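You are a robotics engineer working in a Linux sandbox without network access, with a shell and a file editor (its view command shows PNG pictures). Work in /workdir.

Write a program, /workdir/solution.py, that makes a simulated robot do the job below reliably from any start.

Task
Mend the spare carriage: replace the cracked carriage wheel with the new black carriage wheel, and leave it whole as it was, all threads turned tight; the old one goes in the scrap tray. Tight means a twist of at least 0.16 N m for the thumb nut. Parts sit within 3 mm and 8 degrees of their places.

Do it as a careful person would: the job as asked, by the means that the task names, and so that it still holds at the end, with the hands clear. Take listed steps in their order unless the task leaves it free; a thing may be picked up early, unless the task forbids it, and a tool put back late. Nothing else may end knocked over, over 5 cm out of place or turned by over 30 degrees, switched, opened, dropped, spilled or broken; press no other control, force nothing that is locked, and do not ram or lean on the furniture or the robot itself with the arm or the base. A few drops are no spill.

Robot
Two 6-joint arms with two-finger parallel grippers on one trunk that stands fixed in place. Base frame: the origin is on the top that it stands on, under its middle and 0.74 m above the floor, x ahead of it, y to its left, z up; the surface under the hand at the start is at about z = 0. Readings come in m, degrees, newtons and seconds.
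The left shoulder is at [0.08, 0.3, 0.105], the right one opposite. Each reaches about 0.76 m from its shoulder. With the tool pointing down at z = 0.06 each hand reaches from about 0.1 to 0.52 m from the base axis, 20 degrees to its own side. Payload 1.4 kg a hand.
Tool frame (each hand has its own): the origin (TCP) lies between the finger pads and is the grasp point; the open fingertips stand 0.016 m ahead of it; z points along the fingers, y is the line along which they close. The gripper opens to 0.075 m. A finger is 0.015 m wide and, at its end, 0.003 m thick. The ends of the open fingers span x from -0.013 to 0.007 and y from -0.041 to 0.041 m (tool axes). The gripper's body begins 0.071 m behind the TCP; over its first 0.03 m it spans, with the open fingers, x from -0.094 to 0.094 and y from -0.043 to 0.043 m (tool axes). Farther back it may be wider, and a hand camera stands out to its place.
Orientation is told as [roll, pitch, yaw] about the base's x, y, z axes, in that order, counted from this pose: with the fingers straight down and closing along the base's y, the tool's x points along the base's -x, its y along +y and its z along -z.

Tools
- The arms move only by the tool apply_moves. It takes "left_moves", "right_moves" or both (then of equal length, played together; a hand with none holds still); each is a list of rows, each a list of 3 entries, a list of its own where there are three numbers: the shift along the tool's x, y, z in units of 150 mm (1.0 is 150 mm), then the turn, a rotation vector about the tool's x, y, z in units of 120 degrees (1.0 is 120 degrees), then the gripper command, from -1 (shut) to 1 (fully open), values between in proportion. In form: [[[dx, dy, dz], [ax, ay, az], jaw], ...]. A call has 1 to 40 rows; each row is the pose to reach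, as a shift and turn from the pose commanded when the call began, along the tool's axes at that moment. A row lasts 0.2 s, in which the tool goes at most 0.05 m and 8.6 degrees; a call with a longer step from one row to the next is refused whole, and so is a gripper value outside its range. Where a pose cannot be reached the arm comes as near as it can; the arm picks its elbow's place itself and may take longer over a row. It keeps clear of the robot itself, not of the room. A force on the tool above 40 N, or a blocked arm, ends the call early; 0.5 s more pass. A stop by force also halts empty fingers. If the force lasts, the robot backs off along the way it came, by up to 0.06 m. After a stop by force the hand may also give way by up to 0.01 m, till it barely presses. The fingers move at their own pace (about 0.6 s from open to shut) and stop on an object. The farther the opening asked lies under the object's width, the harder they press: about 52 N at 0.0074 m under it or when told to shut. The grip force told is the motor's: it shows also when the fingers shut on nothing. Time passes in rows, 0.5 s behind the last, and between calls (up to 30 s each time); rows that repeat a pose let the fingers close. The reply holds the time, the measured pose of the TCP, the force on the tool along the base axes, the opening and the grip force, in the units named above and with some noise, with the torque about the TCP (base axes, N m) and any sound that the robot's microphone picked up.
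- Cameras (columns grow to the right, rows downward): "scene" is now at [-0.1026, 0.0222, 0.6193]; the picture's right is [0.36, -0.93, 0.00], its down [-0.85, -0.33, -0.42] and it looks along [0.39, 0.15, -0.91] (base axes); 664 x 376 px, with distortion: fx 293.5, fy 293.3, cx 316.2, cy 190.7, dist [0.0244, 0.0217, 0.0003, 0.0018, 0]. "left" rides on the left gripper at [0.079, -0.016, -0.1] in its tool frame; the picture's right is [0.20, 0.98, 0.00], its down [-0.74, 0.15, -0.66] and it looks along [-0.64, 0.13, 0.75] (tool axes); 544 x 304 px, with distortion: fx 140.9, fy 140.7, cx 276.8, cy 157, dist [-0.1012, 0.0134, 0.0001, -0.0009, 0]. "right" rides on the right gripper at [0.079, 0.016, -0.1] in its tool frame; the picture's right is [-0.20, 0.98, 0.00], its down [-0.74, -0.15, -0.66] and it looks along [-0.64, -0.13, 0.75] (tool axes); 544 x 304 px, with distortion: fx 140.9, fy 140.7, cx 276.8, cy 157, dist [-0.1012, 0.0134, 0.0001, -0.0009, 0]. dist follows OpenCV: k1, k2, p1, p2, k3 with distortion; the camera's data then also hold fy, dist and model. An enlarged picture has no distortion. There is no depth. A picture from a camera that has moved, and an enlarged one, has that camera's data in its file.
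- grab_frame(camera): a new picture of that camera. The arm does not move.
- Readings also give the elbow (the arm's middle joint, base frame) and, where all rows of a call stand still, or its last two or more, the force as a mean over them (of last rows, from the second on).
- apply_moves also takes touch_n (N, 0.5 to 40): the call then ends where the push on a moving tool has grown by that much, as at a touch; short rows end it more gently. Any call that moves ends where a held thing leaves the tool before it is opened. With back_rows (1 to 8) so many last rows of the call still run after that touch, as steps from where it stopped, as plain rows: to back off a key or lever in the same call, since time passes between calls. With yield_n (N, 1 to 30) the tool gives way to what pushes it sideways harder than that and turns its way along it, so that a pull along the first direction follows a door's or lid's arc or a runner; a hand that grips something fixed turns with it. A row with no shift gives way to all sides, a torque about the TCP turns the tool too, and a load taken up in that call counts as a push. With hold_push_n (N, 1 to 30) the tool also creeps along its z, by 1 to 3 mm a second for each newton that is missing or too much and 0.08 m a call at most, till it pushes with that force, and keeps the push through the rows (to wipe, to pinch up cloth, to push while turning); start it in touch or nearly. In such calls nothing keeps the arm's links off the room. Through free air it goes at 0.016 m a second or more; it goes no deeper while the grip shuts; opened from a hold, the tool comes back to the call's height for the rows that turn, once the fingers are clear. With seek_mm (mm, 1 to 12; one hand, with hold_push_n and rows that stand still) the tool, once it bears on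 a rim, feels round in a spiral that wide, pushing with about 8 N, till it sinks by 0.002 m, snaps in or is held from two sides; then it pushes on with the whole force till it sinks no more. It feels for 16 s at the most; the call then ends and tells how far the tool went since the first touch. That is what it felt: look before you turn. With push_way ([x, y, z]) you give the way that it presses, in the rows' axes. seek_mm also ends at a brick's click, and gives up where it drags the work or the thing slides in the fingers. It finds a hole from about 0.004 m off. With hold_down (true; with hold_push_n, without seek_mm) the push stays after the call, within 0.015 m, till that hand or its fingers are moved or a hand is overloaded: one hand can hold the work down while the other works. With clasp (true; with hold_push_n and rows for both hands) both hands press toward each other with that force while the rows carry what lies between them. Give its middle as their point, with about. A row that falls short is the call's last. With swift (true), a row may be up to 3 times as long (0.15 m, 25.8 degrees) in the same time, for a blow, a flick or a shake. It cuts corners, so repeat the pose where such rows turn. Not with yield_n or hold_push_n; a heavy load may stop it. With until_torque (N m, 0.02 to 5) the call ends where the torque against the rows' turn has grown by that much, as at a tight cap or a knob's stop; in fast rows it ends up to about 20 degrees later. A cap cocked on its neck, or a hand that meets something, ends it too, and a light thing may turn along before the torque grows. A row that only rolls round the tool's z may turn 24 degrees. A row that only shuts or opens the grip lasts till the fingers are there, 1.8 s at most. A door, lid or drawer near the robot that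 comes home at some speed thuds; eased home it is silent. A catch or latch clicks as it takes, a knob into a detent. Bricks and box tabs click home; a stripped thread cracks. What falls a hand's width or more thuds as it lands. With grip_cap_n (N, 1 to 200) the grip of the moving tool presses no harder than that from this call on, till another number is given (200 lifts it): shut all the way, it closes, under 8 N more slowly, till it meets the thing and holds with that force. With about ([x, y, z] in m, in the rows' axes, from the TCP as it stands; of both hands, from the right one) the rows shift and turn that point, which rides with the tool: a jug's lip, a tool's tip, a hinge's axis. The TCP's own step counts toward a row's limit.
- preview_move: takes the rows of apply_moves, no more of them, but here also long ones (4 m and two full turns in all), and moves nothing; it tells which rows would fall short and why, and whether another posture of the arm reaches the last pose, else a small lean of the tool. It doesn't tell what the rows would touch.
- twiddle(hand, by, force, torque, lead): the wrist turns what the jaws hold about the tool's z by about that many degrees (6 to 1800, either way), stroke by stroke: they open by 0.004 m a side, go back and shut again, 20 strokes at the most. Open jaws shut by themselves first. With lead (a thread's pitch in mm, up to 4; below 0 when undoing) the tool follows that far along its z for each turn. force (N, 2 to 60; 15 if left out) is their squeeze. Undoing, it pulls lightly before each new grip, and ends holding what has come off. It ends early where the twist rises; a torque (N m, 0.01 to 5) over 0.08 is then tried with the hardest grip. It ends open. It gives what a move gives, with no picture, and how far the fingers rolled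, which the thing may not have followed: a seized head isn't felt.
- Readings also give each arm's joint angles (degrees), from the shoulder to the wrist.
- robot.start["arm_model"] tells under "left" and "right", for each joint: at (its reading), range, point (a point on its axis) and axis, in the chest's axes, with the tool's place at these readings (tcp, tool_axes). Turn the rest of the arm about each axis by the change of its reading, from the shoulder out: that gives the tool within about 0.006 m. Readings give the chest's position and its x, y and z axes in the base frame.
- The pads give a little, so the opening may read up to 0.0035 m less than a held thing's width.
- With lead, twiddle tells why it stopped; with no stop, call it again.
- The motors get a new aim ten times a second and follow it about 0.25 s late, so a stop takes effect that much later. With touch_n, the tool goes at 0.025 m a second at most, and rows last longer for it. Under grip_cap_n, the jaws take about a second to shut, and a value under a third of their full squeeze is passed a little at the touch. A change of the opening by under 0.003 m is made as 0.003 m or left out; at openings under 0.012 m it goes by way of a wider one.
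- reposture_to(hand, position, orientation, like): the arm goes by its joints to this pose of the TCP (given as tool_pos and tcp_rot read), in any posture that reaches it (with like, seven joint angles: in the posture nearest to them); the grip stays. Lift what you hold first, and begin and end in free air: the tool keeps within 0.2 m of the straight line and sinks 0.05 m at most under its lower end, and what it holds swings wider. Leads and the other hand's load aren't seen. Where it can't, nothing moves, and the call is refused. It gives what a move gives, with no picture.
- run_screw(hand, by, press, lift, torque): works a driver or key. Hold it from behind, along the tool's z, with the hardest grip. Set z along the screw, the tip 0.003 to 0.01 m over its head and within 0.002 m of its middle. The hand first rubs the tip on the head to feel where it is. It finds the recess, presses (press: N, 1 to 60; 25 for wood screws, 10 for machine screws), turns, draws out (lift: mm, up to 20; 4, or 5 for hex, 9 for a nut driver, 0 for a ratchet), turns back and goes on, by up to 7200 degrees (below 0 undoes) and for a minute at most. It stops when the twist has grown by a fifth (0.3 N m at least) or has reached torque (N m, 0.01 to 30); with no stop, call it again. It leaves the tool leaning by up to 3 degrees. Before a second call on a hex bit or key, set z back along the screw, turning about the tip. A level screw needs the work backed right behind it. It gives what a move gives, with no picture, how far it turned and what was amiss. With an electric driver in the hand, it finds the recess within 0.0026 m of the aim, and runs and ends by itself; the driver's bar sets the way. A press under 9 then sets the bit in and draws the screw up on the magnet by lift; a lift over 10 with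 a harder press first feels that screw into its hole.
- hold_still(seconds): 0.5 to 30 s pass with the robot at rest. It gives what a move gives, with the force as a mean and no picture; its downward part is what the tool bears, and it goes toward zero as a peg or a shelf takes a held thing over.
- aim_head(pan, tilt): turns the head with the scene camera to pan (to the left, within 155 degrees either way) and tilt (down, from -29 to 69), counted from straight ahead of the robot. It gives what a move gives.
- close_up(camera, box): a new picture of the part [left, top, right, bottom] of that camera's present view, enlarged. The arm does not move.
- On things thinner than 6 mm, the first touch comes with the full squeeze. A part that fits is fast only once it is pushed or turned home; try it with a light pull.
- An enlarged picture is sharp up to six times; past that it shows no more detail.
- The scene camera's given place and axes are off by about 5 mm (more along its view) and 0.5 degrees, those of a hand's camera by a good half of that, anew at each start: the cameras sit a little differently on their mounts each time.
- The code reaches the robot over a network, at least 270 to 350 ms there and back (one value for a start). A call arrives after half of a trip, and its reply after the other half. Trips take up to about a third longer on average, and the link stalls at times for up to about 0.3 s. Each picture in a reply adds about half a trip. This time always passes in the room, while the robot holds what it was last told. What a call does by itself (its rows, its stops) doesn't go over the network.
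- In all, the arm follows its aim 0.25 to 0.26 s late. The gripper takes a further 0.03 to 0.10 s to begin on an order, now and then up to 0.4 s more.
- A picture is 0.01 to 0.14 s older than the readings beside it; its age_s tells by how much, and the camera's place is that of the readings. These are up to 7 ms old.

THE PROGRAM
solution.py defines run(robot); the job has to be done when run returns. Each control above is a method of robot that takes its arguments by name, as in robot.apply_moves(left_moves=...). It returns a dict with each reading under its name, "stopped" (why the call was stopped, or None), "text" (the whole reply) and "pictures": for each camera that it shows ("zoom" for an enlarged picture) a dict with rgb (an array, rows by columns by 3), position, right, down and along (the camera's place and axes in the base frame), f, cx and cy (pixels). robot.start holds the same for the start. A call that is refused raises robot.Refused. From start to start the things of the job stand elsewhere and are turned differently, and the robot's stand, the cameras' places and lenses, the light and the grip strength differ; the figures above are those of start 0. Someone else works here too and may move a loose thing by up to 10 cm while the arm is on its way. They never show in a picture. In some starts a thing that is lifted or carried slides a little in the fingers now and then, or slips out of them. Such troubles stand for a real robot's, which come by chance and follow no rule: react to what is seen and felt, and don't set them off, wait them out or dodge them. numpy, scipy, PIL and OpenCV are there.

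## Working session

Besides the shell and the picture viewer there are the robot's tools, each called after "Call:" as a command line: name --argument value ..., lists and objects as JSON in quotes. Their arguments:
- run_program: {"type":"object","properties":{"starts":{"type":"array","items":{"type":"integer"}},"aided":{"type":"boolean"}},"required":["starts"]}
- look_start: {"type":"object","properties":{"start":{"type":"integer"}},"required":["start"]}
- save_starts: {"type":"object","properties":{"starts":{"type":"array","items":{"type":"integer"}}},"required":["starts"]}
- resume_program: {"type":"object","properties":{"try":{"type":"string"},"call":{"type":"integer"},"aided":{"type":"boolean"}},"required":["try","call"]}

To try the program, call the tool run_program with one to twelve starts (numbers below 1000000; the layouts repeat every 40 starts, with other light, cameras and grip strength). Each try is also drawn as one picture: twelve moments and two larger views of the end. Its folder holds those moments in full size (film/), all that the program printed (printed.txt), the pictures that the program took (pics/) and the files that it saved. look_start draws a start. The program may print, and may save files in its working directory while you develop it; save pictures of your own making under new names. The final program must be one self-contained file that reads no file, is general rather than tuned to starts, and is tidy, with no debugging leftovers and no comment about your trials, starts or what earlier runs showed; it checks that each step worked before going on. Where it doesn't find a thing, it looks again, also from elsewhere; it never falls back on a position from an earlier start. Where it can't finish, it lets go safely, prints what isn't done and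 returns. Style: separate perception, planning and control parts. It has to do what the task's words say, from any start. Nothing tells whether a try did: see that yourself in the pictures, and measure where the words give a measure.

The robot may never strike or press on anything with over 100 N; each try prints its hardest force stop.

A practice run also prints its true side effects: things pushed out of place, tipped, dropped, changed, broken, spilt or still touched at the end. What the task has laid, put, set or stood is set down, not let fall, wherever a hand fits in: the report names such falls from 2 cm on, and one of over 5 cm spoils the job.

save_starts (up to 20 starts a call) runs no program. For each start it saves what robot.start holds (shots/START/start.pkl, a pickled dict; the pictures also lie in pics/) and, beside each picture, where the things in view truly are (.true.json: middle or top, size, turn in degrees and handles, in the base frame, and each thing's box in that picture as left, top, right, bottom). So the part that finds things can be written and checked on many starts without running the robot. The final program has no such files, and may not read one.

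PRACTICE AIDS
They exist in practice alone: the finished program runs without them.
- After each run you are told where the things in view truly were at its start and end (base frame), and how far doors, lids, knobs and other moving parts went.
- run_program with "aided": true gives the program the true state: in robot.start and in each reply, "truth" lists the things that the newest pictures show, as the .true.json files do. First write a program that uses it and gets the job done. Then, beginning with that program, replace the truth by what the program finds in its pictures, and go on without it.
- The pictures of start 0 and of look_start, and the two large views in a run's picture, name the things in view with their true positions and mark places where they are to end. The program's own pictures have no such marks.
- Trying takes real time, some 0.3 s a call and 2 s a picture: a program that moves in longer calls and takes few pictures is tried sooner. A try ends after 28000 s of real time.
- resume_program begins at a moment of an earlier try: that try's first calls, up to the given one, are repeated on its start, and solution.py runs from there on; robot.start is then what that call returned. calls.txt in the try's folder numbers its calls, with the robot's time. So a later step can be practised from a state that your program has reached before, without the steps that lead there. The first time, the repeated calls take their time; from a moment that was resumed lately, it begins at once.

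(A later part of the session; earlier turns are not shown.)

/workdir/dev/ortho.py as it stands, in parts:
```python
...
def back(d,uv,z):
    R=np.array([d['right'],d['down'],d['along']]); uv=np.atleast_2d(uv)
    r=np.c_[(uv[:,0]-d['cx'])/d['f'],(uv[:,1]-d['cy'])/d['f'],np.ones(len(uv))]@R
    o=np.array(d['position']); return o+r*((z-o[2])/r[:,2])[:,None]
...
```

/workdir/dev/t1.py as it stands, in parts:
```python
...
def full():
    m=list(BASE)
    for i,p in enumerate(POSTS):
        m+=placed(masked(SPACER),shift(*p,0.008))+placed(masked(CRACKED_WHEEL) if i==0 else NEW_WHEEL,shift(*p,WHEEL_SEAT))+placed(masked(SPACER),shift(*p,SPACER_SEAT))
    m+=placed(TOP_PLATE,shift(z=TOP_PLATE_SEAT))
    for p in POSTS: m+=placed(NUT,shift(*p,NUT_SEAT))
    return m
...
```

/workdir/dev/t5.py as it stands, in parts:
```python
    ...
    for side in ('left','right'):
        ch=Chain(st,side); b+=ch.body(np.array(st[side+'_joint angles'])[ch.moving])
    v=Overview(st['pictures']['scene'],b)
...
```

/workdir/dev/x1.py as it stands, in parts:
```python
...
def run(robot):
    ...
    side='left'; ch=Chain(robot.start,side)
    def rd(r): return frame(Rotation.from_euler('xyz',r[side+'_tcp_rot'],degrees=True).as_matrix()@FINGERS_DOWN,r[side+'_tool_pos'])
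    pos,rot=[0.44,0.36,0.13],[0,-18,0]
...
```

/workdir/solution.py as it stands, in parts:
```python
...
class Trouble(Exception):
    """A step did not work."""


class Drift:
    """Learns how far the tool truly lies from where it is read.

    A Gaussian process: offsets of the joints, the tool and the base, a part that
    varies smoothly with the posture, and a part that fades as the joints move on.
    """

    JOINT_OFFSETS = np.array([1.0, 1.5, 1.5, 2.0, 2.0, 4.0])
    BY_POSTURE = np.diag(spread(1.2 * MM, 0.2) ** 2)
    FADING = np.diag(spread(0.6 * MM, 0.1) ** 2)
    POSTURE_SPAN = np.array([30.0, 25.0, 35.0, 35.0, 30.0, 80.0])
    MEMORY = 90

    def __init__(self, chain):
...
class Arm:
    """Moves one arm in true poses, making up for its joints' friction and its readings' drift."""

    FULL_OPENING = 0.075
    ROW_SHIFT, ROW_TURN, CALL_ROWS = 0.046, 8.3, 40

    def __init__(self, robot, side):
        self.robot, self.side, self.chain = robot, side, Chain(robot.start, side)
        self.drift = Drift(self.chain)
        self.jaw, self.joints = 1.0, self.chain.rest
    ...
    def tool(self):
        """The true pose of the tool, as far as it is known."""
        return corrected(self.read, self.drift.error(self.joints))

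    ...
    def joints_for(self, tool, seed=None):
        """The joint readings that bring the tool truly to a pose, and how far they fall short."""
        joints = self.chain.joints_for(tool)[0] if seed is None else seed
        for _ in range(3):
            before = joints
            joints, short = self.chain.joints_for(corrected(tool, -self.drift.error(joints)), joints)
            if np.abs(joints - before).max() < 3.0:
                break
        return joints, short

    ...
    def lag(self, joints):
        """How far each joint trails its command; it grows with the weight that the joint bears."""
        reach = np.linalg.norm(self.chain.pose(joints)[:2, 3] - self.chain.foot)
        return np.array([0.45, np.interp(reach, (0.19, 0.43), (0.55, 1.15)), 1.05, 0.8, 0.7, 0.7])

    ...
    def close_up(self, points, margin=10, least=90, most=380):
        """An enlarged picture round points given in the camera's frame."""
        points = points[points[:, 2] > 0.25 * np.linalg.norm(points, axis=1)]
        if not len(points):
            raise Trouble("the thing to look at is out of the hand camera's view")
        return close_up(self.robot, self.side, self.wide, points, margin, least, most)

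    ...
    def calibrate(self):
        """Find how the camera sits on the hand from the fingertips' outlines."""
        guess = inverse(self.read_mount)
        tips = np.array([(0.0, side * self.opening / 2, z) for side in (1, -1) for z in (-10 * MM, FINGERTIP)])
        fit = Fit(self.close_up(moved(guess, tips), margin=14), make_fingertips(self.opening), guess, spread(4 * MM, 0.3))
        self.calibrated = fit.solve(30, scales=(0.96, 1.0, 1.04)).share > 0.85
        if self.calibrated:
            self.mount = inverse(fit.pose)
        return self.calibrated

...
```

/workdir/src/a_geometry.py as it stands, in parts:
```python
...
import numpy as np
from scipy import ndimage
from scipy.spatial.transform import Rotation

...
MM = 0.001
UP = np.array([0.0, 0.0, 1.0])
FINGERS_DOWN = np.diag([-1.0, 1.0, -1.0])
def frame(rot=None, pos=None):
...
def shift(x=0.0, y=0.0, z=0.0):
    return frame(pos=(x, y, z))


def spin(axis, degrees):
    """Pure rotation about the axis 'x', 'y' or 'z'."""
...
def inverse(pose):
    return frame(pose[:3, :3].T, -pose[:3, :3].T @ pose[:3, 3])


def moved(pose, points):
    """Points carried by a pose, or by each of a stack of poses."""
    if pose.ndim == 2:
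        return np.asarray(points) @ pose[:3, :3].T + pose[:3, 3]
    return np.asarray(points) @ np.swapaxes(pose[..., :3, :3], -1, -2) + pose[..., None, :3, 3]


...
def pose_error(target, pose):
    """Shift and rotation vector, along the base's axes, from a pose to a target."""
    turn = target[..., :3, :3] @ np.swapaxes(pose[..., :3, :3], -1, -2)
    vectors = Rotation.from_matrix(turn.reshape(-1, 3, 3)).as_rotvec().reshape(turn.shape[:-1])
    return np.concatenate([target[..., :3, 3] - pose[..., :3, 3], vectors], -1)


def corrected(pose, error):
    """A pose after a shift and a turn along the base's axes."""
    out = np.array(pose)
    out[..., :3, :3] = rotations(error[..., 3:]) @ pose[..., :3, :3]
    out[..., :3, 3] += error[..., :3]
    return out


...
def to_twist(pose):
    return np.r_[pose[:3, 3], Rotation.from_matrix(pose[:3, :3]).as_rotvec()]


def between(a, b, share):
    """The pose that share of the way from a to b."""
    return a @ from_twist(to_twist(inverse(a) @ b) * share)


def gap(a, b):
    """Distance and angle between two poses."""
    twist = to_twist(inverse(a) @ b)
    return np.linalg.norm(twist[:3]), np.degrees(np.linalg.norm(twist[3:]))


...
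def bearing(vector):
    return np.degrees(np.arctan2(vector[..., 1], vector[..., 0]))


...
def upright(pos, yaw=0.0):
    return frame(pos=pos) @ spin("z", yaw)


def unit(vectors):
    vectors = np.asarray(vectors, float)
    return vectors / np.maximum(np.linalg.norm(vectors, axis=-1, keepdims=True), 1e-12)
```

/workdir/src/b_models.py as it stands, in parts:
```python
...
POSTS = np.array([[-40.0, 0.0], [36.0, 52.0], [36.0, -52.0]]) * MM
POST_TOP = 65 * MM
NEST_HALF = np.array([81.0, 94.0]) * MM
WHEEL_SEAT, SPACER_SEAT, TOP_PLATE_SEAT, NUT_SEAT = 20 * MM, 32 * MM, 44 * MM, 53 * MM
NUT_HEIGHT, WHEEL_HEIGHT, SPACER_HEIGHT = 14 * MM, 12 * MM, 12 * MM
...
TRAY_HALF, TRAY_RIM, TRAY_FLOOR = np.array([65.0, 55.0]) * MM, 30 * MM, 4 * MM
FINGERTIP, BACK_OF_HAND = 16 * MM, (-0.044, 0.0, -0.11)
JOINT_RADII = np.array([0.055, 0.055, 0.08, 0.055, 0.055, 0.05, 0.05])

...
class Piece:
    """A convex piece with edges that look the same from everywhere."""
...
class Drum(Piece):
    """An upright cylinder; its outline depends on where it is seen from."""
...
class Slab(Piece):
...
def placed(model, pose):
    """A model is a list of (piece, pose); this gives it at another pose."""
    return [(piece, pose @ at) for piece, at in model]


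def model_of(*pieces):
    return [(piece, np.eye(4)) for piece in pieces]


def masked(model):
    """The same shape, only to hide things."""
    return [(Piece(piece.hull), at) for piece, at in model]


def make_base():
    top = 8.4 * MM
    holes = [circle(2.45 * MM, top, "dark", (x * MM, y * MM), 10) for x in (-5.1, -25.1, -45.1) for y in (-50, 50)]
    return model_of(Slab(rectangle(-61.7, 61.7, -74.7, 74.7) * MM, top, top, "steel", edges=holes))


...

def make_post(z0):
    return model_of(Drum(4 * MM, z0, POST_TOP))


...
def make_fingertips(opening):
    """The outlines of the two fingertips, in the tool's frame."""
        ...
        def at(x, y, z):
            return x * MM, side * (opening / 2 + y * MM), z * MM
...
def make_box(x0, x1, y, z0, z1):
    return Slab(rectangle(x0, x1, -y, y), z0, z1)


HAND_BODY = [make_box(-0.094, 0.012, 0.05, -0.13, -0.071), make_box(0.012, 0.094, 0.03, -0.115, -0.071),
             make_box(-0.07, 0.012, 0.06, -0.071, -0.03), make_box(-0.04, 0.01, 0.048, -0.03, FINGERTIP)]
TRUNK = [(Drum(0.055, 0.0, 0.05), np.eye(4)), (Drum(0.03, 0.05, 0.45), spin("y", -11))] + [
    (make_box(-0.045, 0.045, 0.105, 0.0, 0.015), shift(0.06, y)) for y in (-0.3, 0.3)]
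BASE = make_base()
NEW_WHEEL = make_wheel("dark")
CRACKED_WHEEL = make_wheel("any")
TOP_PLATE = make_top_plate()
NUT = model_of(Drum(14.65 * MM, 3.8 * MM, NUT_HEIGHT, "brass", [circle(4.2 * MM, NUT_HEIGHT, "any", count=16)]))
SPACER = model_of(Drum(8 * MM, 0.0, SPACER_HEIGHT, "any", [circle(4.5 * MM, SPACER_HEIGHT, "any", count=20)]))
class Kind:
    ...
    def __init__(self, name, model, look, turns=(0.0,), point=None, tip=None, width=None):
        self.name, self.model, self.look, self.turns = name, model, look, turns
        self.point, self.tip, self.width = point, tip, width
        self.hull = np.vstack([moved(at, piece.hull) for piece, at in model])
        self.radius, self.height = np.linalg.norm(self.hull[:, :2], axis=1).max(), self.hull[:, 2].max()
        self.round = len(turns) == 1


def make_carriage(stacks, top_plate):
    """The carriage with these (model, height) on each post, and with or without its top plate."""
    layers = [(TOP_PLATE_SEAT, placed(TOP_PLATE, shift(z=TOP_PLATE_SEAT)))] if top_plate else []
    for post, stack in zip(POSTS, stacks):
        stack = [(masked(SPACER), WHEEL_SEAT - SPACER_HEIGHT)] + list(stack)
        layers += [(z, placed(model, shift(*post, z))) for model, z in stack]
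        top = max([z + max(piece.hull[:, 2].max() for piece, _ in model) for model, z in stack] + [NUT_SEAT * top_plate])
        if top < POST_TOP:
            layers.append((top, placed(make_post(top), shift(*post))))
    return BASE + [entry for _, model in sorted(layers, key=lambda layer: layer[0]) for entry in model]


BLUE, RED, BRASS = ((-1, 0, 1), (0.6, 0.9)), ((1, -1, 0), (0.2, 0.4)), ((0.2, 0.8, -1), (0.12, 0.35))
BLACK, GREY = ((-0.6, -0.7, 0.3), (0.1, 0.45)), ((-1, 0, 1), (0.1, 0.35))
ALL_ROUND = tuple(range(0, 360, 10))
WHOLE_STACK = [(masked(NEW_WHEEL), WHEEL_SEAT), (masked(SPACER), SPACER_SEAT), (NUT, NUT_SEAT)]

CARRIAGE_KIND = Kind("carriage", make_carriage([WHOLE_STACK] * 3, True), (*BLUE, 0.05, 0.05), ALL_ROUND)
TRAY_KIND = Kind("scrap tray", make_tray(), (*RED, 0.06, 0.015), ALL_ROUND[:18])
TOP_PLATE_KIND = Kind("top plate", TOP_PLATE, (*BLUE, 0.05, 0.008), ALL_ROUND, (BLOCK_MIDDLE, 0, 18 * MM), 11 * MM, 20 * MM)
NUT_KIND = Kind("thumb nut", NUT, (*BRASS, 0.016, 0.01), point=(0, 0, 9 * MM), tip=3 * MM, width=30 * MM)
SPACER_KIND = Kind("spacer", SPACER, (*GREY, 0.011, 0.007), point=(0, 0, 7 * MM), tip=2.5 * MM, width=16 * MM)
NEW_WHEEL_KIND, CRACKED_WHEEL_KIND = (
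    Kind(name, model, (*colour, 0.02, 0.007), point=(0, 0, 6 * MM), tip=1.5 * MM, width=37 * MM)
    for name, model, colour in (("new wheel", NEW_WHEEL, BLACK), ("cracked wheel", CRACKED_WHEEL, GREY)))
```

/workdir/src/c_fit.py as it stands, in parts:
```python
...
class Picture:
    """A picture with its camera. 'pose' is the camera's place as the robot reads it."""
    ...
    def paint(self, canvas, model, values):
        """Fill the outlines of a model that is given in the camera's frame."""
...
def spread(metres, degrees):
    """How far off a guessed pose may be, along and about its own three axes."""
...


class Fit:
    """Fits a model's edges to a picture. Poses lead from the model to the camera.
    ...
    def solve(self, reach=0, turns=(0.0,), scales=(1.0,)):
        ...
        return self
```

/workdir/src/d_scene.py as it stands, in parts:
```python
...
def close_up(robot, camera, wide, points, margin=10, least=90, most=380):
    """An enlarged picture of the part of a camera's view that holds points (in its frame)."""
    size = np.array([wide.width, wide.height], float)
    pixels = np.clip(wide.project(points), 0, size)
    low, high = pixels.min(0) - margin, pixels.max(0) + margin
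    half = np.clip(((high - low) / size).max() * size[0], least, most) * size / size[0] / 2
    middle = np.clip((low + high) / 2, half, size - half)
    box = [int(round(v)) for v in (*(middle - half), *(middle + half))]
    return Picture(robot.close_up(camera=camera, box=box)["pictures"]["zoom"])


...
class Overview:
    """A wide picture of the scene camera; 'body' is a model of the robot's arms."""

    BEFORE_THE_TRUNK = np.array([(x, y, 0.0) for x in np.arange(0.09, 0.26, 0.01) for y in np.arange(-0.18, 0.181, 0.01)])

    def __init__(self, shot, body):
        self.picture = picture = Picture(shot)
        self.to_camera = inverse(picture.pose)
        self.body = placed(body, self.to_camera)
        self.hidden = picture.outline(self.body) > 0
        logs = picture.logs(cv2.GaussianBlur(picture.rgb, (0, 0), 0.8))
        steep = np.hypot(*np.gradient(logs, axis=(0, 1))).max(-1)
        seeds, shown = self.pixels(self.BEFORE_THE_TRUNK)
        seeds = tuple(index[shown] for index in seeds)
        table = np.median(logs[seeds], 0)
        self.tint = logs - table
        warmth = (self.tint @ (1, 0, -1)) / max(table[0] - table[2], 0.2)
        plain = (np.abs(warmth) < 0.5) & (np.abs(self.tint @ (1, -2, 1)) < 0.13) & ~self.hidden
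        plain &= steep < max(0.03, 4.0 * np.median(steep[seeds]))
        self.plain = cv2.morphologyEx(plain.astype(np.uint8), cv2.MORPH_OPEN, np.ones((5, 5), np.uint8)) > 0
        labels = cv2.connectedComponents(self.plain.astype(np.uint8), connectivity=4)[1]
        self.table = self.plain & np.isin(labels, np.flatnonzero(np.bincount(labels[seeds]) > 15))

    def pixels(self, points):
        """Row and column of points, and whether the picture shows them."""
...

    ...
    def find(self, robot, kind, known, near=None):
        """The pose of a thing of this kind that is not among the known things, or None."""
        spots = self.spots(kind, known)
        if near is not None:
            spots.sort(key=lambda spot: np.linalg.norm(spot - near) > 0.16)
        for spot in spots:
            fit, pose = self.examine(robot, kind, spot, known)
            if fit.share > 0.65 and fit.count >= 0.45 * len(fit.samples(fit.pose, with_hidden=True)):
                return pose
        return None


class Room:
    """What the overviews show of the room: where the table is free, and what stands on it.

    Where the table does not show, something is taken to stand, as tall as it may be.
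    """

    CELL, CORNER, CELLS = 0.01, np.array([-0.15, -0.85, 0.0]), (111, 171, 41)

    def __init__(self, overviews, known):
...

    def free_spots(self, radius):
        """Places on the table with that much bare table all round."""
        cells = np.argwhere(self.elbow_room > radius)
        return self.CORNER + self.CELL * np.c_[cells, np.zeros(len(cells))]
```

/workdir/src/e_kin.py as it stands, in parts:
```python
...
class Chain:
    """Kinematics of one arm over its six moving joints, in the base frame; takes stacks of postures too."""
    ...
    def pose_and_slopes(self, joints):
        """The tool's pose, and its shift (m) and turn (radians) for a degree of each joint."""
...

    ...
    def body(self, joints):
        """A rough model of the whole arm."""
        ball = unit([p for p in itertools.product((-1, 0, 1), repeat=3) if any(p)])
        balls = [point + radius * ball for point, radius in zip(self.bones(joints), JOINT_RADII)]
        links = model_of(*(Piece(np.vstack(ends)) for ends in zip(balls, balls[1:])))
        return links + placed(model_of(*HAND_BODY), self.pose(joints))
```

View /tmp/m.png

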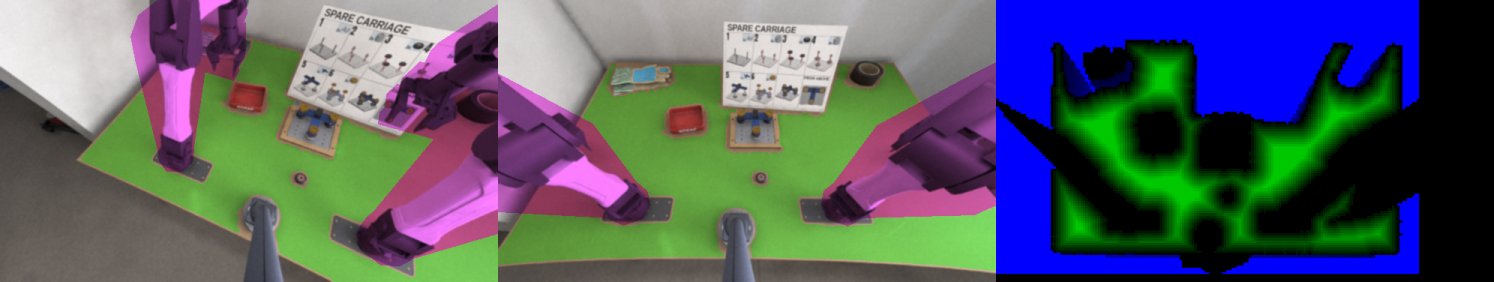

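```bash
cd /workdir && python3 - <<'EOF'
p='/workdir/src/b_models.py'; s=open(p).read()
s=s.replace('''FINGERTIP, BACK_OF_HAND = 16 * MM, (-0.044, 0.0, -0.11)
JOINT_RADII = np.array([0.055, 0.055, 0.08, 0.055, 0.055, 0.05, 0.05])''','''FINGERTIP, BACK_OF_HAND, LINK_RADIUS, ELBOW_RADIUS = 16 * MM, (-0.044, 0.0, -0.11), 0.05, 0.08''')
s=s.replace("POST_TOP = 65 * MM\n","POST_TOP, POST_SHOULDER, PITCH = 65 * MM, 60.3 * MM, 1.25 * MM\n")
i=s.index('def make_carriage'); j=s.index('BLUE, RED, BRASS')
s=s[:i]+'''def make_carriage(parts):
    """The carriage with these (model, pose) on it."""
    layers = [(masked(SPACER), shift(*post, WHEEL_SEAT - SPACER_HEIGHT)) for post in POSTS] + list(parts)
    for post in POSTS:
        top = max(moved(at, model[0][0].hull)[:, 2].max() for model, at in layers
                  if model is TOP_PLATE or np.allclose(at[:2, 3], post))
        if top < POST_TOP:
            layers.append((make_post(POST_TOP - top), shift(*post, top)))
    return BASE + [entry for model, at in sorted(layers, key=lambda layer: layer[1][2, 3]) for entry in placed(model, at)]


'''+s[j:]
s=s.replace('''def make_post(z0):
    return model_of(Drum(4 * MM, z0, POST_TOP))''','''def make_post(length):
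    return model_of(Drum(4 * MM, 0.0, length))''')
s=s.replace('''WHOLE_STACK = [(masked(NEW_WHEEL), WHEEL_SEAT), (masked(SPACER), SPACER_SEAT), (NUT, NUT_SEAT)]
''','''WHOLE_CARRIAGE = make_carriage([(TOP_PLATE, shift(z=TOP_PLATE_SEAT))] + [
    (model, shift(*post, z)) for post in POSTS
    for model, z in ((masked(NEW_WHEEL), WHEEL_SEAT), (masked(SPACER), SPACER_SEAT), (NUT, NUT_SEAT))])
''')
s=s.replace('make_carriage([WHOLE_STACK] * 3, True)','WHOLE_CARRIAGE')
s=s.replace('''BASE = make_base()
''','''NEST = model_of(make_box(-NEST_HALF[0], NEST_HALF[0], NEST_HALF[1], 0.0, 8 * MM))
TRAY_WALLS = [(make_box(half - 7 * MM, half, other, 0.0, TRAY_RIM), spin("z", turn))
              for (half, other), turns in ((TRAY_HALF, (0, 180)), (TRAY_HALF[::-1], (90, 270))) for turn in turns]
BASE = make_base()
''')
s=s.replace('''        self.round = len(turns) == 1
''','''        self.round = len(turns) == 1
        self.opening = None if width is None else width + 17 * MM
''')
open(p,'w').write(s)

p='/workdir/src/e_kin.py'; s=open(p).read()
s=s.replace('''        balls = [point + radius * ball for point, radius in zip(self.bones(joints), JOINT_RADII)]
        links = model_of(*(Piece(np.vstack(ends)) for ends in zip(balls, balls[1:])))
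        return links + placed(model_of(*HAND_BODY), self.pose(joints))
''','''        bones = self.bones(joints)
        balls = bones[:, None] + LINK_RADIUS * ball
        links = [Piece(np.vstack(ends)) for ends in zip(balls, balls[1:])] + [Piece(bones[2] + ELBOW_RADIUS * ball)]
        return model_of(*links) + placed(model_of(*HAND_BODY), self.pose(joints))
''')
open(p,'w').write(s)

p='/workdir/src/d_scene.py'; s=open(p).read()
s=s.replace('''    """A wide picture of the scene camera; 'body' is a model of the robot's arms."""
''','''    """A picture of the table. 'body' is a model of the robot; 'seeds' are points that mostly show bare table."""
''')
s=s.replace('''    def __init__(self, shot, body):
        self.picture = picture = Picture(shot)
        self.to_camera = inverse(picture.pose)
''','''    def __init__(self, picture, camera, body, seeds=BEFORE_THE_TRUNK):
        self.picture, self.to_camera = picture, inverse(camera)
''')
s=s.replace('''        seeds, shown = self.pixels(self.BEFORE_THE_TRUNK)
        seeds = tuple(index[shown] for index in seeds)
''','''        seeds, shown = self.pixels(seeds)
        seeds = tuple(index[shown | ~shown.any()] for index in seeds)
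''')
s=s.replace('''        """The pose of a thing of this kind that is not among the known things, or None."""''','''        """The fit and pose of a thing of this kind that is not among the known things, or None."""''')
s=s.replace('''                return pose
        return None
''','''                return fit, pose
        return None
''')
s=s.replace('''class Room:''','''def palest_post(fit):
    """The post whose wheel is the palest in a fit of the whole carriage: the cracked wheel is not black."""
    picture, shades = fit.picture, []
    canvas = picture.paint(np.zeros_like(fit.covered), placed(fit.model, fit.pose), itertools.count(1))
    for post in POSTS:
        tyre = next(k for k, (_, at) in enumerate(fit.model, 1) if np.allclose(at[:3, 3], (*post, WHEEL_SEAT)))
        shown = cv2.erode((canvas == tyre).astype(np.uint8), np.ones((3, 3), np.uint8)) > 0
        shades.append(np.median(picture.rgb[shown].mean(1)) if shown.sum() > 10 else 0.0)
    return int(np.argmax(shades))


class Room:''')
s+='''

class Part:
    """A loose thing. 'seat' is its place in the carriage's frame, 'lift' how far it stands over that.

    'place' is "carriage", "table", "tray", "hand" or "lost"; 'pose' is where it was last known to be.
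    """

    def __init__(self, kind, seat=None, pose=None):
        self.kind, self.seat, self.pose, self.lift = kind, seat, pose, 0.0
        self.place = "carriage" if pose is None else "table"


class Bench:
    """Where the things are, as far as that is known."""

    def __init__(self, carriage, cracked_post):
        def on_posts(kinds, z):
            return [Part(kind, shift(*post, z)) for kind, post in zip(kinds, POSTS)]

        self.carriage, self.room = carriage, None
        wheels = on_posts([CRACKED_WHEEL_KIND if k == cracked_post else NEW_WHEEL_KIND for k in range(3)], WHEEL_SEAT)
        spacers, self.nuts = on_posts([SPACER_KIND] * 3, SPACER_SEAT), on_posts([NUT_KIND] * 3, NUT_SEAT)
        self.top_plate = Part(TOP_PLATE_KIND, shift(z=TOP_PLATE_SEAT))
        self.cracked_wheel, self.spacer = wheels[cracked_post], spacers[cracked_post]
        self.new_wheel, self.tray = Part(NEW_WHEEL_KIND, self.cracked_wheel.seat), Part(TRAY_KIND)
        self.new_wheel.place = self.tray.place = "lost"
        self.parts = [self.tray, self.new_wheel, *wheels, *spacers, self.top_plate, *self.nuts]

    def pose_of(self, part):
        return self.carriage @ shift(z=part.lift) @ part.seat if part.place == "carriage" else part.pose

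    def carriage_model(self, unsure=None, without=None):
        """The carriage as it is now, in its own frame; the edges of an unsure part are not to be trusted."""
        def model(part):
            faint = part is unsure or part.kind in (SPACER_KIND, CRACKED_WHEEL_KIND)
            return masked(part.kind.model) if faint and part is not self.top_plate else part.kind.model

        return make_carriage([(model(part), shift(z=part.lift) @ part.seat) for part in self.parts
                              if part.place == "carriage" and part is not without])

    def things(self, without=None, hollow=False):
        """A model of all that is known on the table; 'hollow' gives the tray as its walls."""
        model = placed(NEST + self.carriage_model(without=without), self.carriage)
        for part in self.parts:
            if part.place in ("table", "tray") and part is not without:
                model += placed(TRAY_WALLS if hollow and part is self.tray else part.kind.model, part.pose)
        return model
'''
open(p,'w').write(s)
EOF
cat > src/f_plan.py <<'EOF'


# ======================================================================
# Planning: grips, places and routes
# ======================================================================
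# Far places are reached with the fingers leaning outward, about the line along
# which they close; the pads then still lie flat on an upright part.

LEANS = (0, 5, 10, 15, 20, 25, 30, -10, -20)
YAW_STEP = 15
YAWS = np.arange(-135, 136, YAW_STEP)
OVER_POSTS = POST_TOP + 14 * MM


def grip_on(kind, lean, turn=0.0):
    """The tool's pose in a part's frame."""
    angle = np.radians(lean)
    beyond = (kind.point[2] - kind.tip - 6 * MM * abs(np.sin(angle))) / np.cos(angle)
    return upright(kind.point, turn) @ spin("y", -lean) @ frame(FINGERS_DOWN) @ shift(z=beyond - FINGERTIP)


def raised(pose, height):
    return shift(z=height) @ pose


def finger_points(opening):
    """Points on the fingers' outsides, from the tips up."""
    sections = ((16, -6, 6, 3), (3, -16, 8, 6), (-11, -27, 9, 8.5), (-35, -48, 10, 16), (-60, -70, 12, 25))
    return np.array([(x * MM, side * (opening / 2 + thick * MM), z * MM) for z, x0, x1, thick in sections
                     for x in np.linspace(x0, x1, 3) for side in (1, -1)])


def body_points():
    """Points on the hand's body and camera."""
    grids = [np.linspace(low, high, np.ceil((high - low) / (0.025, 0.025, 0.06)).astype(int)[k] + 1)[:, k]
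             for low, high in ((box.hull.min(0), box.hull.max(0)) for box in HAND_BODY[:2]) for k in range(3)]
    return np.array([point for box in (grids[:3], grids[3:]) for point in itertools.product(*box)])


BODY_POINTS = body_points()


class Boxes:
    """The pieces of a model as boxes, to keep clear of."""

    def __init__(self, model):
        spans = [(piece.hull.min(0), piece.hull.max(0), at) for piece, at in model if len(piece.hull)]
        self.into = [inverse(at @ frame(pos=(low + high) / 2)) for low, high, at in spans]
        self.halves = [(high - low) / 2 for low, high, _ in spans]

    def clearance(self, points):
        least = np.full(points.shape[:-1], 1.0)
        for into, half in zip(self.into, self.halves):
            out = np.abs(moved(into, points)) - half
            least = np.minimum(least, np.linalg.norm(np.maximum(out, 0), axis=-1) + np.minimum(out.max(-1), 0))
        return least


def shortfall(clearance, wanted):
    """By what share the least clearance of each set of points falls short of the wanted one."""
    return np.maximum(0.0, 1.0 - clearance.min(-1) / wanted)


class Transfer:
    """How an arm is to move a part: its grip, and the part's poses at the start and at the end."""

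    def __init__(self, cost, arm, grip, start, end):
        self.cost, self.arm, self.grip, self.start, self.end = cost, arm, grip, start, end


class Strokes:
    """How a nut is to be turned: with what lean, and between which headings (the first is the lower)."""

    def __init__(self, lean, low, high):
        self.lean, self.low, self.high, self.grip = lean, low, high, grip_on(NUT_KIND, lean)


class Planner:
    """Plans for one arm that handles a part (or none), with all else as it stands now."""

    def __init__(self, bench, arm, other, part=None):
        self.bench, self.arm, self.part = bench, arm, part
        self.boxes = Boxes(bench.things(without=part, hollow=True) + TRUNK)
        bones = other.chain.bones(other.joints)
        self.other = spatial.cKDTree(np.vstack([np.linspace(a, b, 6) for a, b in zip(bones, bones[1:])]
                                               + [moved(other.tool, BODY_POINTS[::4]), other.tool[None, :3, 3]]))

    def outward(self, pose):
        return bearing(pose[:2, 3] - self.arm.chain.foot)

    def crowding(self, joints, points):
        """How near the arm comes to the room and to the other arm; 'points' are those of its hand."""
        wrist = self.arm.chain.bones(joints)[:, 3:]
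        room = self.bench.room
        near_room = np.concatenate([room.clearance(points), room.clearance(wrist) - LINK_RADIUS], 1)
        near_arm = np.concatenate([self.other.query(points[:, ::3])[0], self.other.query(wrist)[0] - LINK_RADIUS], 1)
        return 1.5 * shortfall(near_room, 0.03) + 20.0 * shortfall(near_arm - LINK_RADIUS, 0.03) ** 2

    def rise_for(self, pose, on_post):
        """How far the part is lifted straight up from a pose."""
        return max(OVER_POSTS - pose[2, 3], 0.024) if on_post else 0.04

    def grip_costs(self, poses, grip, on_post):
        """The cost of holding the part with a grip at each pose and above it; infinite if that cannot be."""
        tools = np.array(poses) @ grip
        joints, short = self.arm.joints_for(tools, margin=3.0)
        above = self.arm.joints_for(raised(tools, self.rise_for(poses[0], on_post) - 8 * MM), joints, margin=1.0)[1]
        costs, good = np.full(len(tools), np.inf), (short < 0.3 * MM) & (above < 0.3 * MM)
        if good.any():
            tools, joints = tools[good], joints[good]
            body, fingers = moved(tools, BODY_POINTS), moved(tools, finger_points(self.part.kind.opening))
            near_body = np.minimum(self.boxes.clearance(body), body[..., 2])
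            near_fingers = self.boxes.clearance(fingers[:, 12:] if on_post else fingers)
            costs[good] = (8.0 * shortfall(near_body, 0.02) ** 2 + 8.0 * shortfall(near_fingers, 0.01) ** 2
                           + self.crowding(joints, np.concatenate([body, fingers], 1)) + (joints[:, -1] / 90.0) ** 2
                           + np.where(np.minimum(near_body.min(1), near_fingers.min(1) + 3 * MM) < 3 * MM, np.inf, 0.0))
        return costs

    def ways_to_hold(self, pose, yaws=YAWS):
        """A round part may be thought of as turned any way."""
        return [upright(pose[:3, 3], self.outward(pose) + yaw) for yaw in yaws] if self.part.kind.round else [pose]

    def transfer(self, starts, ends, extra_costs, to_post=False, leans=LEANS):
        """The best way from one of the start poses to one of the end poses, or None."""
        best, kind = None, self.part.kind
        for lean, turn in itertools.product(leans, (0,) if kind.round else (0, 180)):
            grip, cost = grip_on(kind, lean, turn), 0.3 * (lean / 10.0) ** 2
            if best is not None and cost > best.cost:
                continue
            taking = self.grip_costs(starts, grip, self.part.place == "carriage")
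            if np.isfinite(taking).any():
                putting = self.grip_costs(ends, grip, to_post) + extra_costs
                cost += taking.min() + putting.min()
                if np.isfinite(cost) and (best is None or cost < best.cost):
                    best = Transfer(cost, self.arm, grip, starts[np.argmin(taking)], ends[np.argmin(putting)])
        return best

    def strokes(self):
        """The best lean and span for turning the part, a nut, on its post, or None."""
        seat = self.bench.carriage @ self.part.seat
        poses, choices = self.ways_to_hold(seat), []
        for lean in LEANS[:6]:
            costs = self.grip_costs(poses, grip_on(NUT_KIND, lean), True)
            for steps in range(3, 9):
                choices += [(costs[k:k + steps + 1].mean() + 0.3 * (lean / 10.0) ** 2 + 16.0 / steps, lean, k, k + steps)
                            for k in range(len(costs) - steps)]
        cost, lean, low, high = min(choices)
        return Strokes(lean, *(self.outward(seat) + YAWS[[low, high]])) if np.isfinite(cost) else None

    def places_in_tray(self):
        """Poses on the tray's floor, and their costs."""
        offsets = [(x * 22 * MM, y * 14 * MM) for x in (0, -1, 1) for y in (0, -1, 1)]
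        ways = [(way, 15.0 * np.hypot(*offset)) for offset in offsets
                for way in self.ways_to_hold(self.bench.tray.pose @ shift(*offset, TRAY_FLOOR), YAWS[5:-5:2])]
        return [pose for pose, _ in ways], np.array([cost for _, cost in ways])

    def places_on_table(self, taker, shunned):
        """Poses on bare table, handy for the arm that takes the part from there, and their costs."""
        kind = self.part.kind
        spots = self.bench.room.free_spots(kind.radius + 0.012)
        keep_off = Boxes(self.bench.things(without=self.part) + TRUNK + shunned)
        room = np.minimum(keep_off.clearance(spots + 5 * MM * UP) - kind.radius,
                          self.bench.room.elbow_room_at(spots) - kind.radius + 0.02)
        costs = 4.0 * np.maximum(0.0, 1.0 - room / 0.06) ** 2 + np.where(room < 0.02, np.inf, 0.0)
        costs += 3.0 * np.linalg.norm(spots - self.bench.carriage[:3, 3], axis=1)
        for arm in (self.arm, taker):
            reach = np.linalg.norm(spots[:, :2] - arm.chain.foot, axis=1)
            costs += (np.maximum(0.0, np.abs(reach - 0.29) - 0.05) / 0.08) ** 2
        order, chosen = np.argsort(costs), []
        for k in order[np.isfinite(costs[order])]:
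            if len(chosen) < 14 and all(np.linalg.norm(spots[k] - spots[other]) > 0.035 for other in chosen):
                chosen.append(k)
        turns = (0, -45, 45) if kind.round else (0, -45, 45, -90, 90)
        poses = [upright(spots[k], bearing(spots[k, :2] - taker.chain.foot) + turn) for k in chosen for turn in turns]
        return poses, np.array([costs[k] + (turn / 60.0) ** 2 for k in chosen for turn in turns])

    def route(self, goal, opening, load=()):
        """Postures that lead to a pose of the tool, clear of everything; 'load' are points in the tool's frame."""
        arm, points = self.arm, np.vstack([BODY_POINTS, finger_points(opening), np.reshape(load, (-1, 3))])
        ends = np.array([arm.joints, arm.joints_for(goal, lever=0.03)[0]])
        tools, routes = arm.tool_at(ends), []
        for height, pull in itertools.product((0.0, 0.11, 0.15, 0.2), (0.0, 0.06, 0.13)):
            corners, away = tools.copy(), tools[:, :2, 3] - arm.chain.foot
            reach = np.linalg.norm(away, axis=1, keepdims=True)
            corners[:, :2, 3] -= unit(away) * np.clip(reach - max(0.2, reach.max() - 2 * pull), 0.0, 2 * pull)
            corners[:, 2, 3] = np.maximum(corners[:, 2, 3], height)
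            stops = [ends[0], *arm.joints_for(corners, ends, lever=0.03, margin=1.0)[0], ends[1]]
            postures = np.vstack([np.linspace(a, b, self.rows_between(a, b) + 1)[1:] for a, b in zip(stops, stops[1:])])
            swept = moved(arm.tool_at(postures), points)
            near = np.minimum(self.boxes.clearance(swept), swept[..., 2])
            routes.append((0.05 * len(postures) + (6.0 * shortfall(near, 0.02) ** 2 + self.crowding(postures, swept)).sum(),
                           postures))
        return min(routes, key=lambda item: item[0])[1]

    def rows_between(self, a, b):
        distance, angle = gap(self.arm.chain.pose(a), self.arm.chain.pose(b))
        return int(np.ceil(max(distance / 0.02, angle / 7.0, np.abs(a - b).max() / 7.0) - 0.02))
EOF
python3 - <<'EOF'
p='/workdir/src/a_geometry.py'; s=open(p).read()
s=s.replace("from scipy import ndimage\n","from scipy import ndimage, spatial\n")
open(p,'w').write(s)
p='/workdir/src/d_scene.py'; s=open(p).read()
s=s.replace('''    def free_spots(self, radius):''','''    def elbow_room_at(self, spots):
        return self.elbow_room[tuple(((spots - self.CORNER) / self.CELL).round().astype(int)[:, :2].T)]

    def free_spots(self, radius):''')
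open(p,'w').write(s)
EOF
cat > src/g_arm.py <<'EOF'


# ======================================================================
# Control: one arm
# ======================================================================

class Trouble(Exception):
    """A step did not work."""


class Drift:
    """Learns how far the tool truly lies from where it is read.

    A Gaussian process: offsets of the joints, the tool and the base, a part that
    varies smoothly with the posture, and a part that fades as the joints move on.
    """

    JOINT_OFFSETS = np.array([1.0, 1.5, 1.5, 2.0, 2.0, 4.0])
    BY_POSTURE = np.diag(spread(1.2 * MM, 0.2) ** 2)
    FADING = np.diag(spread(0.6 * MM, 0.1) ** 2)
    POSTURE_SPAN = np.array([30.0, 25.0, 35.0, 35.0, 30.0, 80.0])
    MEMORY = 90

    def __init__(self, chain):
        self.chain, self.records, self.travel = chain, [], 0.0

    def causes(self, joints):
        """What each of the steady offsets does to the tool's pose."""
        pose, slopes = self.chain.pose_and_slopes(joints)
        tool = np.zeros_like(slopes)
        tool[..., :3, :3] = tool[..., 3:, 3:] = pose[..., :3, :3]
        base = np.zeros_like(slopes[..., :3]) + np.eye(6)[:, :3] * 6 * MM
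        return np.concatenate([slopes * self.JOINT_OFFSETS, tool * spread(2 * MM, 0.7), base], -1)

    def nearness(self, joints):
        return np.exp(-0.5 * (((self.joints - joints[..., None, :]) / self.POSTURE_SPAN) ** 2).sum(-1))

    def freshness(self, travel):
        return np.exp(-np.abs(self.travels - np.asarray(travel)[..., None]) / 25.0)

    def add(self, joints, error, covariance):
        self.records = self.records[1 - self.MEMORY:] + [(joints, self.travel, error, covariance)]
        self.joints, self.travels, errors, covariances = (np.array(column) for column in zip(*self.records))
        causes = np.vstack(self.causes(self.joints))
        matrix = (causes @ causes.T + np.kron(self.nearness(self.joints), self.BY_POSTURE)
                  + np.kron(self.freshness(self.travels), self.FADING)
                  + linalg.block_diag(*(covariances + np.diag(spread(0.1 * MM, 0.05) ** 2))))
        weights = np.linalg.solve(matrix, errors.ravel())
        self.offsets, self.weights = causes.T @ weights, weights.reshape(-1, 6)

    def error(self, joints):
        if not self.records:
            return np.zeros(np.shape(joints))
        return (self.causes(joints) @ self.offsets + self.nearness(joints) @ self.weights @ self.BY_POSTURE
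                + self.freshness(self.travel) @ self.weights @ self.FADING)


class Arm:
    """Moves one arm in true poses, making up for its joints' friction and its readings' drift."""

    FULL_OPENING, SHUT = 0.075, 0.0
    ROW_SHIFT, ROW_TURN, CALL_ROWS = 0.046, 8.3, 40

    def __init__(self, robot, side):
        self.robot, self.side, self.chain = robot, side, Chain(robot.start, side)
        self.drift, self.joints = Drift(self.chain), self.chain.rest
        self.take_reading(robot.start)
        self.aim, self.jaw, self.in_step = self.read, 1.0, False
        self.play, self.sag = np.zeros(6), np.zeros(6)
        self.wide = Picture(robot.start["pictures"][side])
        self.mount, self.calibrated = inverse(self.read) @ self.wide.pose, False

    # ---- state

    def take_reading(self, reply):
        def value(name):
            return reply[self.side + "_" + name]

        self.stopped = reply.get("stopped")
        self.read = frame(Rotation.from_euler("xyz", value("tcp_rot"), degrees=True).as_matrix() @ FINGERS_DOWN,
                          value("tool_pos"))
        self.angles = [float(angle) for angle in value("joint angles")]
        joints = self.chain.joints_for(self.read, np.array(self.angles)[self.chain.moving])[0]
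        self.drift.travel += np.abs(joints - self.joints).sum()
        self.joints, self.opening, self.twist = joints, value("opening"), value("torque")[2]

    @property
    def tool(self):
        """The true pose of the tool, as far as it is known."""
        return corrected(self.read, self.drift.error(self.joints))

    @property
    def camera(self):
        return self.tool @ self.mount

    def tool_at(self, joints):
        return corrected(self.chain.pose(joints), self.drift.error(joints))

    def joints_for(self, tool, seed=None, **options):
        """The joint readings that bring the tool truly to a pose, and how far they fall short."""
        joints, short = self.chain.joints_for(tool, seed, **options)
        for _ in range(2 if self.drift.records else 0):
            joints, short = self.chain.joints_for(corrected(tool, -self.drift.error(joints)), joints, **options)
        return joints, short

    def lag(self, joints):
        """How far each joint trails its command; it grows with the weight that the joint bears."""
        reach = np.linalg.norm(self.chain.pose(joints)[:2, 3] - self.chain.foot)
        return np.array([0.45, np.interp(reach, (0.19, 0.43), (0.55, 1.15)), 1.05, 0.8, 0.7, 0.7])

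    # ---- commands: lists of joint postures, one a row

    def lead(self, postures):
        """Commands that take the joints through postures, each ahead of its joint by the joint's lag."""
        commands, last, lag = [], self.joints, self.lag(postures[-1])
        for joints in postures:
            self.play = np.clip(self.play + 8.0 * (joints - last), -lag, lag)
            commands.append(joints + self.play)
            last = joints
        return commands

    def tremor(self, end, rows, first=None):
        """Commands that shake off the joints' friction with a fading tremor at a posture, or on the way to it."""
        first = end if first is None else first
        sizes = np.linspace(2.8, 0.7, rows) * (-1) ** np.arange(rows)
        sizes[0] /= 2
        shares = np.minimum(1.0, np.arange(1, rows + 1) / (0.6 * rows))
        swing, self.play = self.lag(end) * (1, 1, -1, -1, 1, 1), np.zeros(6)
        return [first + share * (end - first) + size * swing for share, size in zip(shares, sizes)] + [end]

    def send(self, commands, opening=None, **options):
        """Set the fingers, then play the commands. False if the robot stopped early."""
        poses, last = [], self.aim
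        if opening is not None:
            self.jaw = float(np.clip(2 * opening / self.FULL_OPENING - 1, -1, 1))
            poses.append(last)
        for pose in self.chain.pose(np.array(commands) + self.sag) if len(commands) else ():
            distance, angle = gap(last, pose)
            parts = int(max(distance / self.ROW_SHIFT, angle / self.ROW_TURN)) + 1
            poses += [between(last, pose, k / parts) for k in range(1, parts + 1)]
            last = pose
        for first in range(0, len(poses), self.CALL_ROWS):
            batch = poses[first:first + self.CALL_ROWS]
            twists = [to_twist(inverse(self.aim) @ pose).round(7) for pose in batch]
            moves = [[(twist[:3] / 0.15).tolist(), (np.degrees(twist[3:]) / 120).tolist(), self.jaw] for twist in twists]
            self.take_reading(self.robot.apply_moves(**{self.side + "_moves": moves}, **options))
            self.aim = batch[-1]
            if self.stopped:
                self.aim, self.play, self.in_step = self.read, np.zeros(6), False
                return False
        return True

    def get_in_step(self):
        """Give the arm an absolute command where it stands, so that later relative ones are exact."""
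        if self.in_step:
            return
        aim = self.read
        angles = Rotation.from_matrix(aim[:3, :3] @ FINGERS_DOWN).as_euler("xyz", degrees=True)
        try:
            self.take_reading(self.robot.reposture_to(hand=self.side, position=aim[:3, 3].tolist(),
                                                      orientation=angles.tolist(), like=self.angles))
        except self.robot.Refused:
            return
        self.aim, self.play, self.in_step = aim, np.zeros(6), not self.stopped

    # ---- moves

    def move(self, commands, opening=None):
        """A move that is meant to run to its end."""
        if not self.send(commands, opening):
            raise Trouble(self.stopped)

    def line(self, tool, pace=6 * MM, start=None):
        """Postures along a straight line; 'pace' is the way of one row."""
        start = self.tool if start is None else start
        distance, angle = gap(start, tool)
        rows = int(max(distance / pace, angle / 6.0)) + 1
        return self.joints_for(np.array([between(start, tool, k / rows) for k in range(1, rows + 1)]), self.joints)[0]

    def glide(self, tool, pace=6 * MM, start=None, opening=None):
        self.move(self.lead(self.line(tool, pace, start)), opening)

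    def settle(self, postures, opening=None, rows=14):
        """In free air, go through postures and come to rest at the last; learns how the joints hang back."""
        self.move(self.lead(postures) + self.tremor(postures[-1], rows), opening)
        self.sag = np.clip(self.sag + 0.35 * np.clip(postures[-1] - self.joints, -0.6, 0.6), -1.5, 1.5)

    def press(self, tool, start, rows=20):
        """Tremble on the way to a pose that may lie beyond what the hand touches."""
        first, end = self.joints_for(np.array([start, tool]), self.joints)[0]
        self.move(self.tremor(end, rows, first))

    # ---- the hand camera

    def close_up(self, points, margin=10):
        """An enlarged picture round points given in the camera's frame."""
        points = points[points[:, 2] > 0.25 * np.linalg.norm(points, axis=1)]
        if not len(points):
            raise Trouble("the thing to look at is out of the hand camera's view")
        return close_up(self.robot, self.side, self.wide, points, margin)

    def calibrate(self):
        """Find how the camera sits on the hand from the fingertips' outlines."""
        if not self.calibrated:
            guess = inverse(self.mount)
            tips = np.array([(0.0, side * self.opening / 2, z) for side in (1, -1) for z in (-10 * MM, FINGERTIP)])
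            fit = Fit(self.close_up(moved(guess, tips), 14), make_fingertips(self.opening), guess, spread(4 * MM, 0.3))
            if fit.solve(30, scales=(0.96, 1.0, 1.04)).share > 0.85:
                self.mount, self.calibrated = inverse(fit.pose), True

    def learn_pose(self, fit, thing, doubt=np.zeros(6)):
        """Take in a fit of a thing whose pose is known up to a doubt: it tells where the tool truly is."""
        tool = thing @ inverse(fit.pose) @ inverse(self.mount)
        lever = moved(inverse(thing), tool[:3, 3])
        spreading = np.kron(np.eye(2), thing[:3, :3]) @ np.block(
            [[np.eye(3), np.cross(np.eye(3), lever).T], [np.zeros((3, 3)), np.eye(3)]])
        covariance = 2.0 * fit.covariance + np.diag(doubt ** 2)
        self.drift.add(self.joints, pose_error(tool, self.read), spreading @ covariance @ spreading.T)
EOF
sed -i 's/from scipy import ndimage, spatial/from scipy import linalg, ndimage, spatial/' src/a_geometry.py
```

```text
(no output)
```

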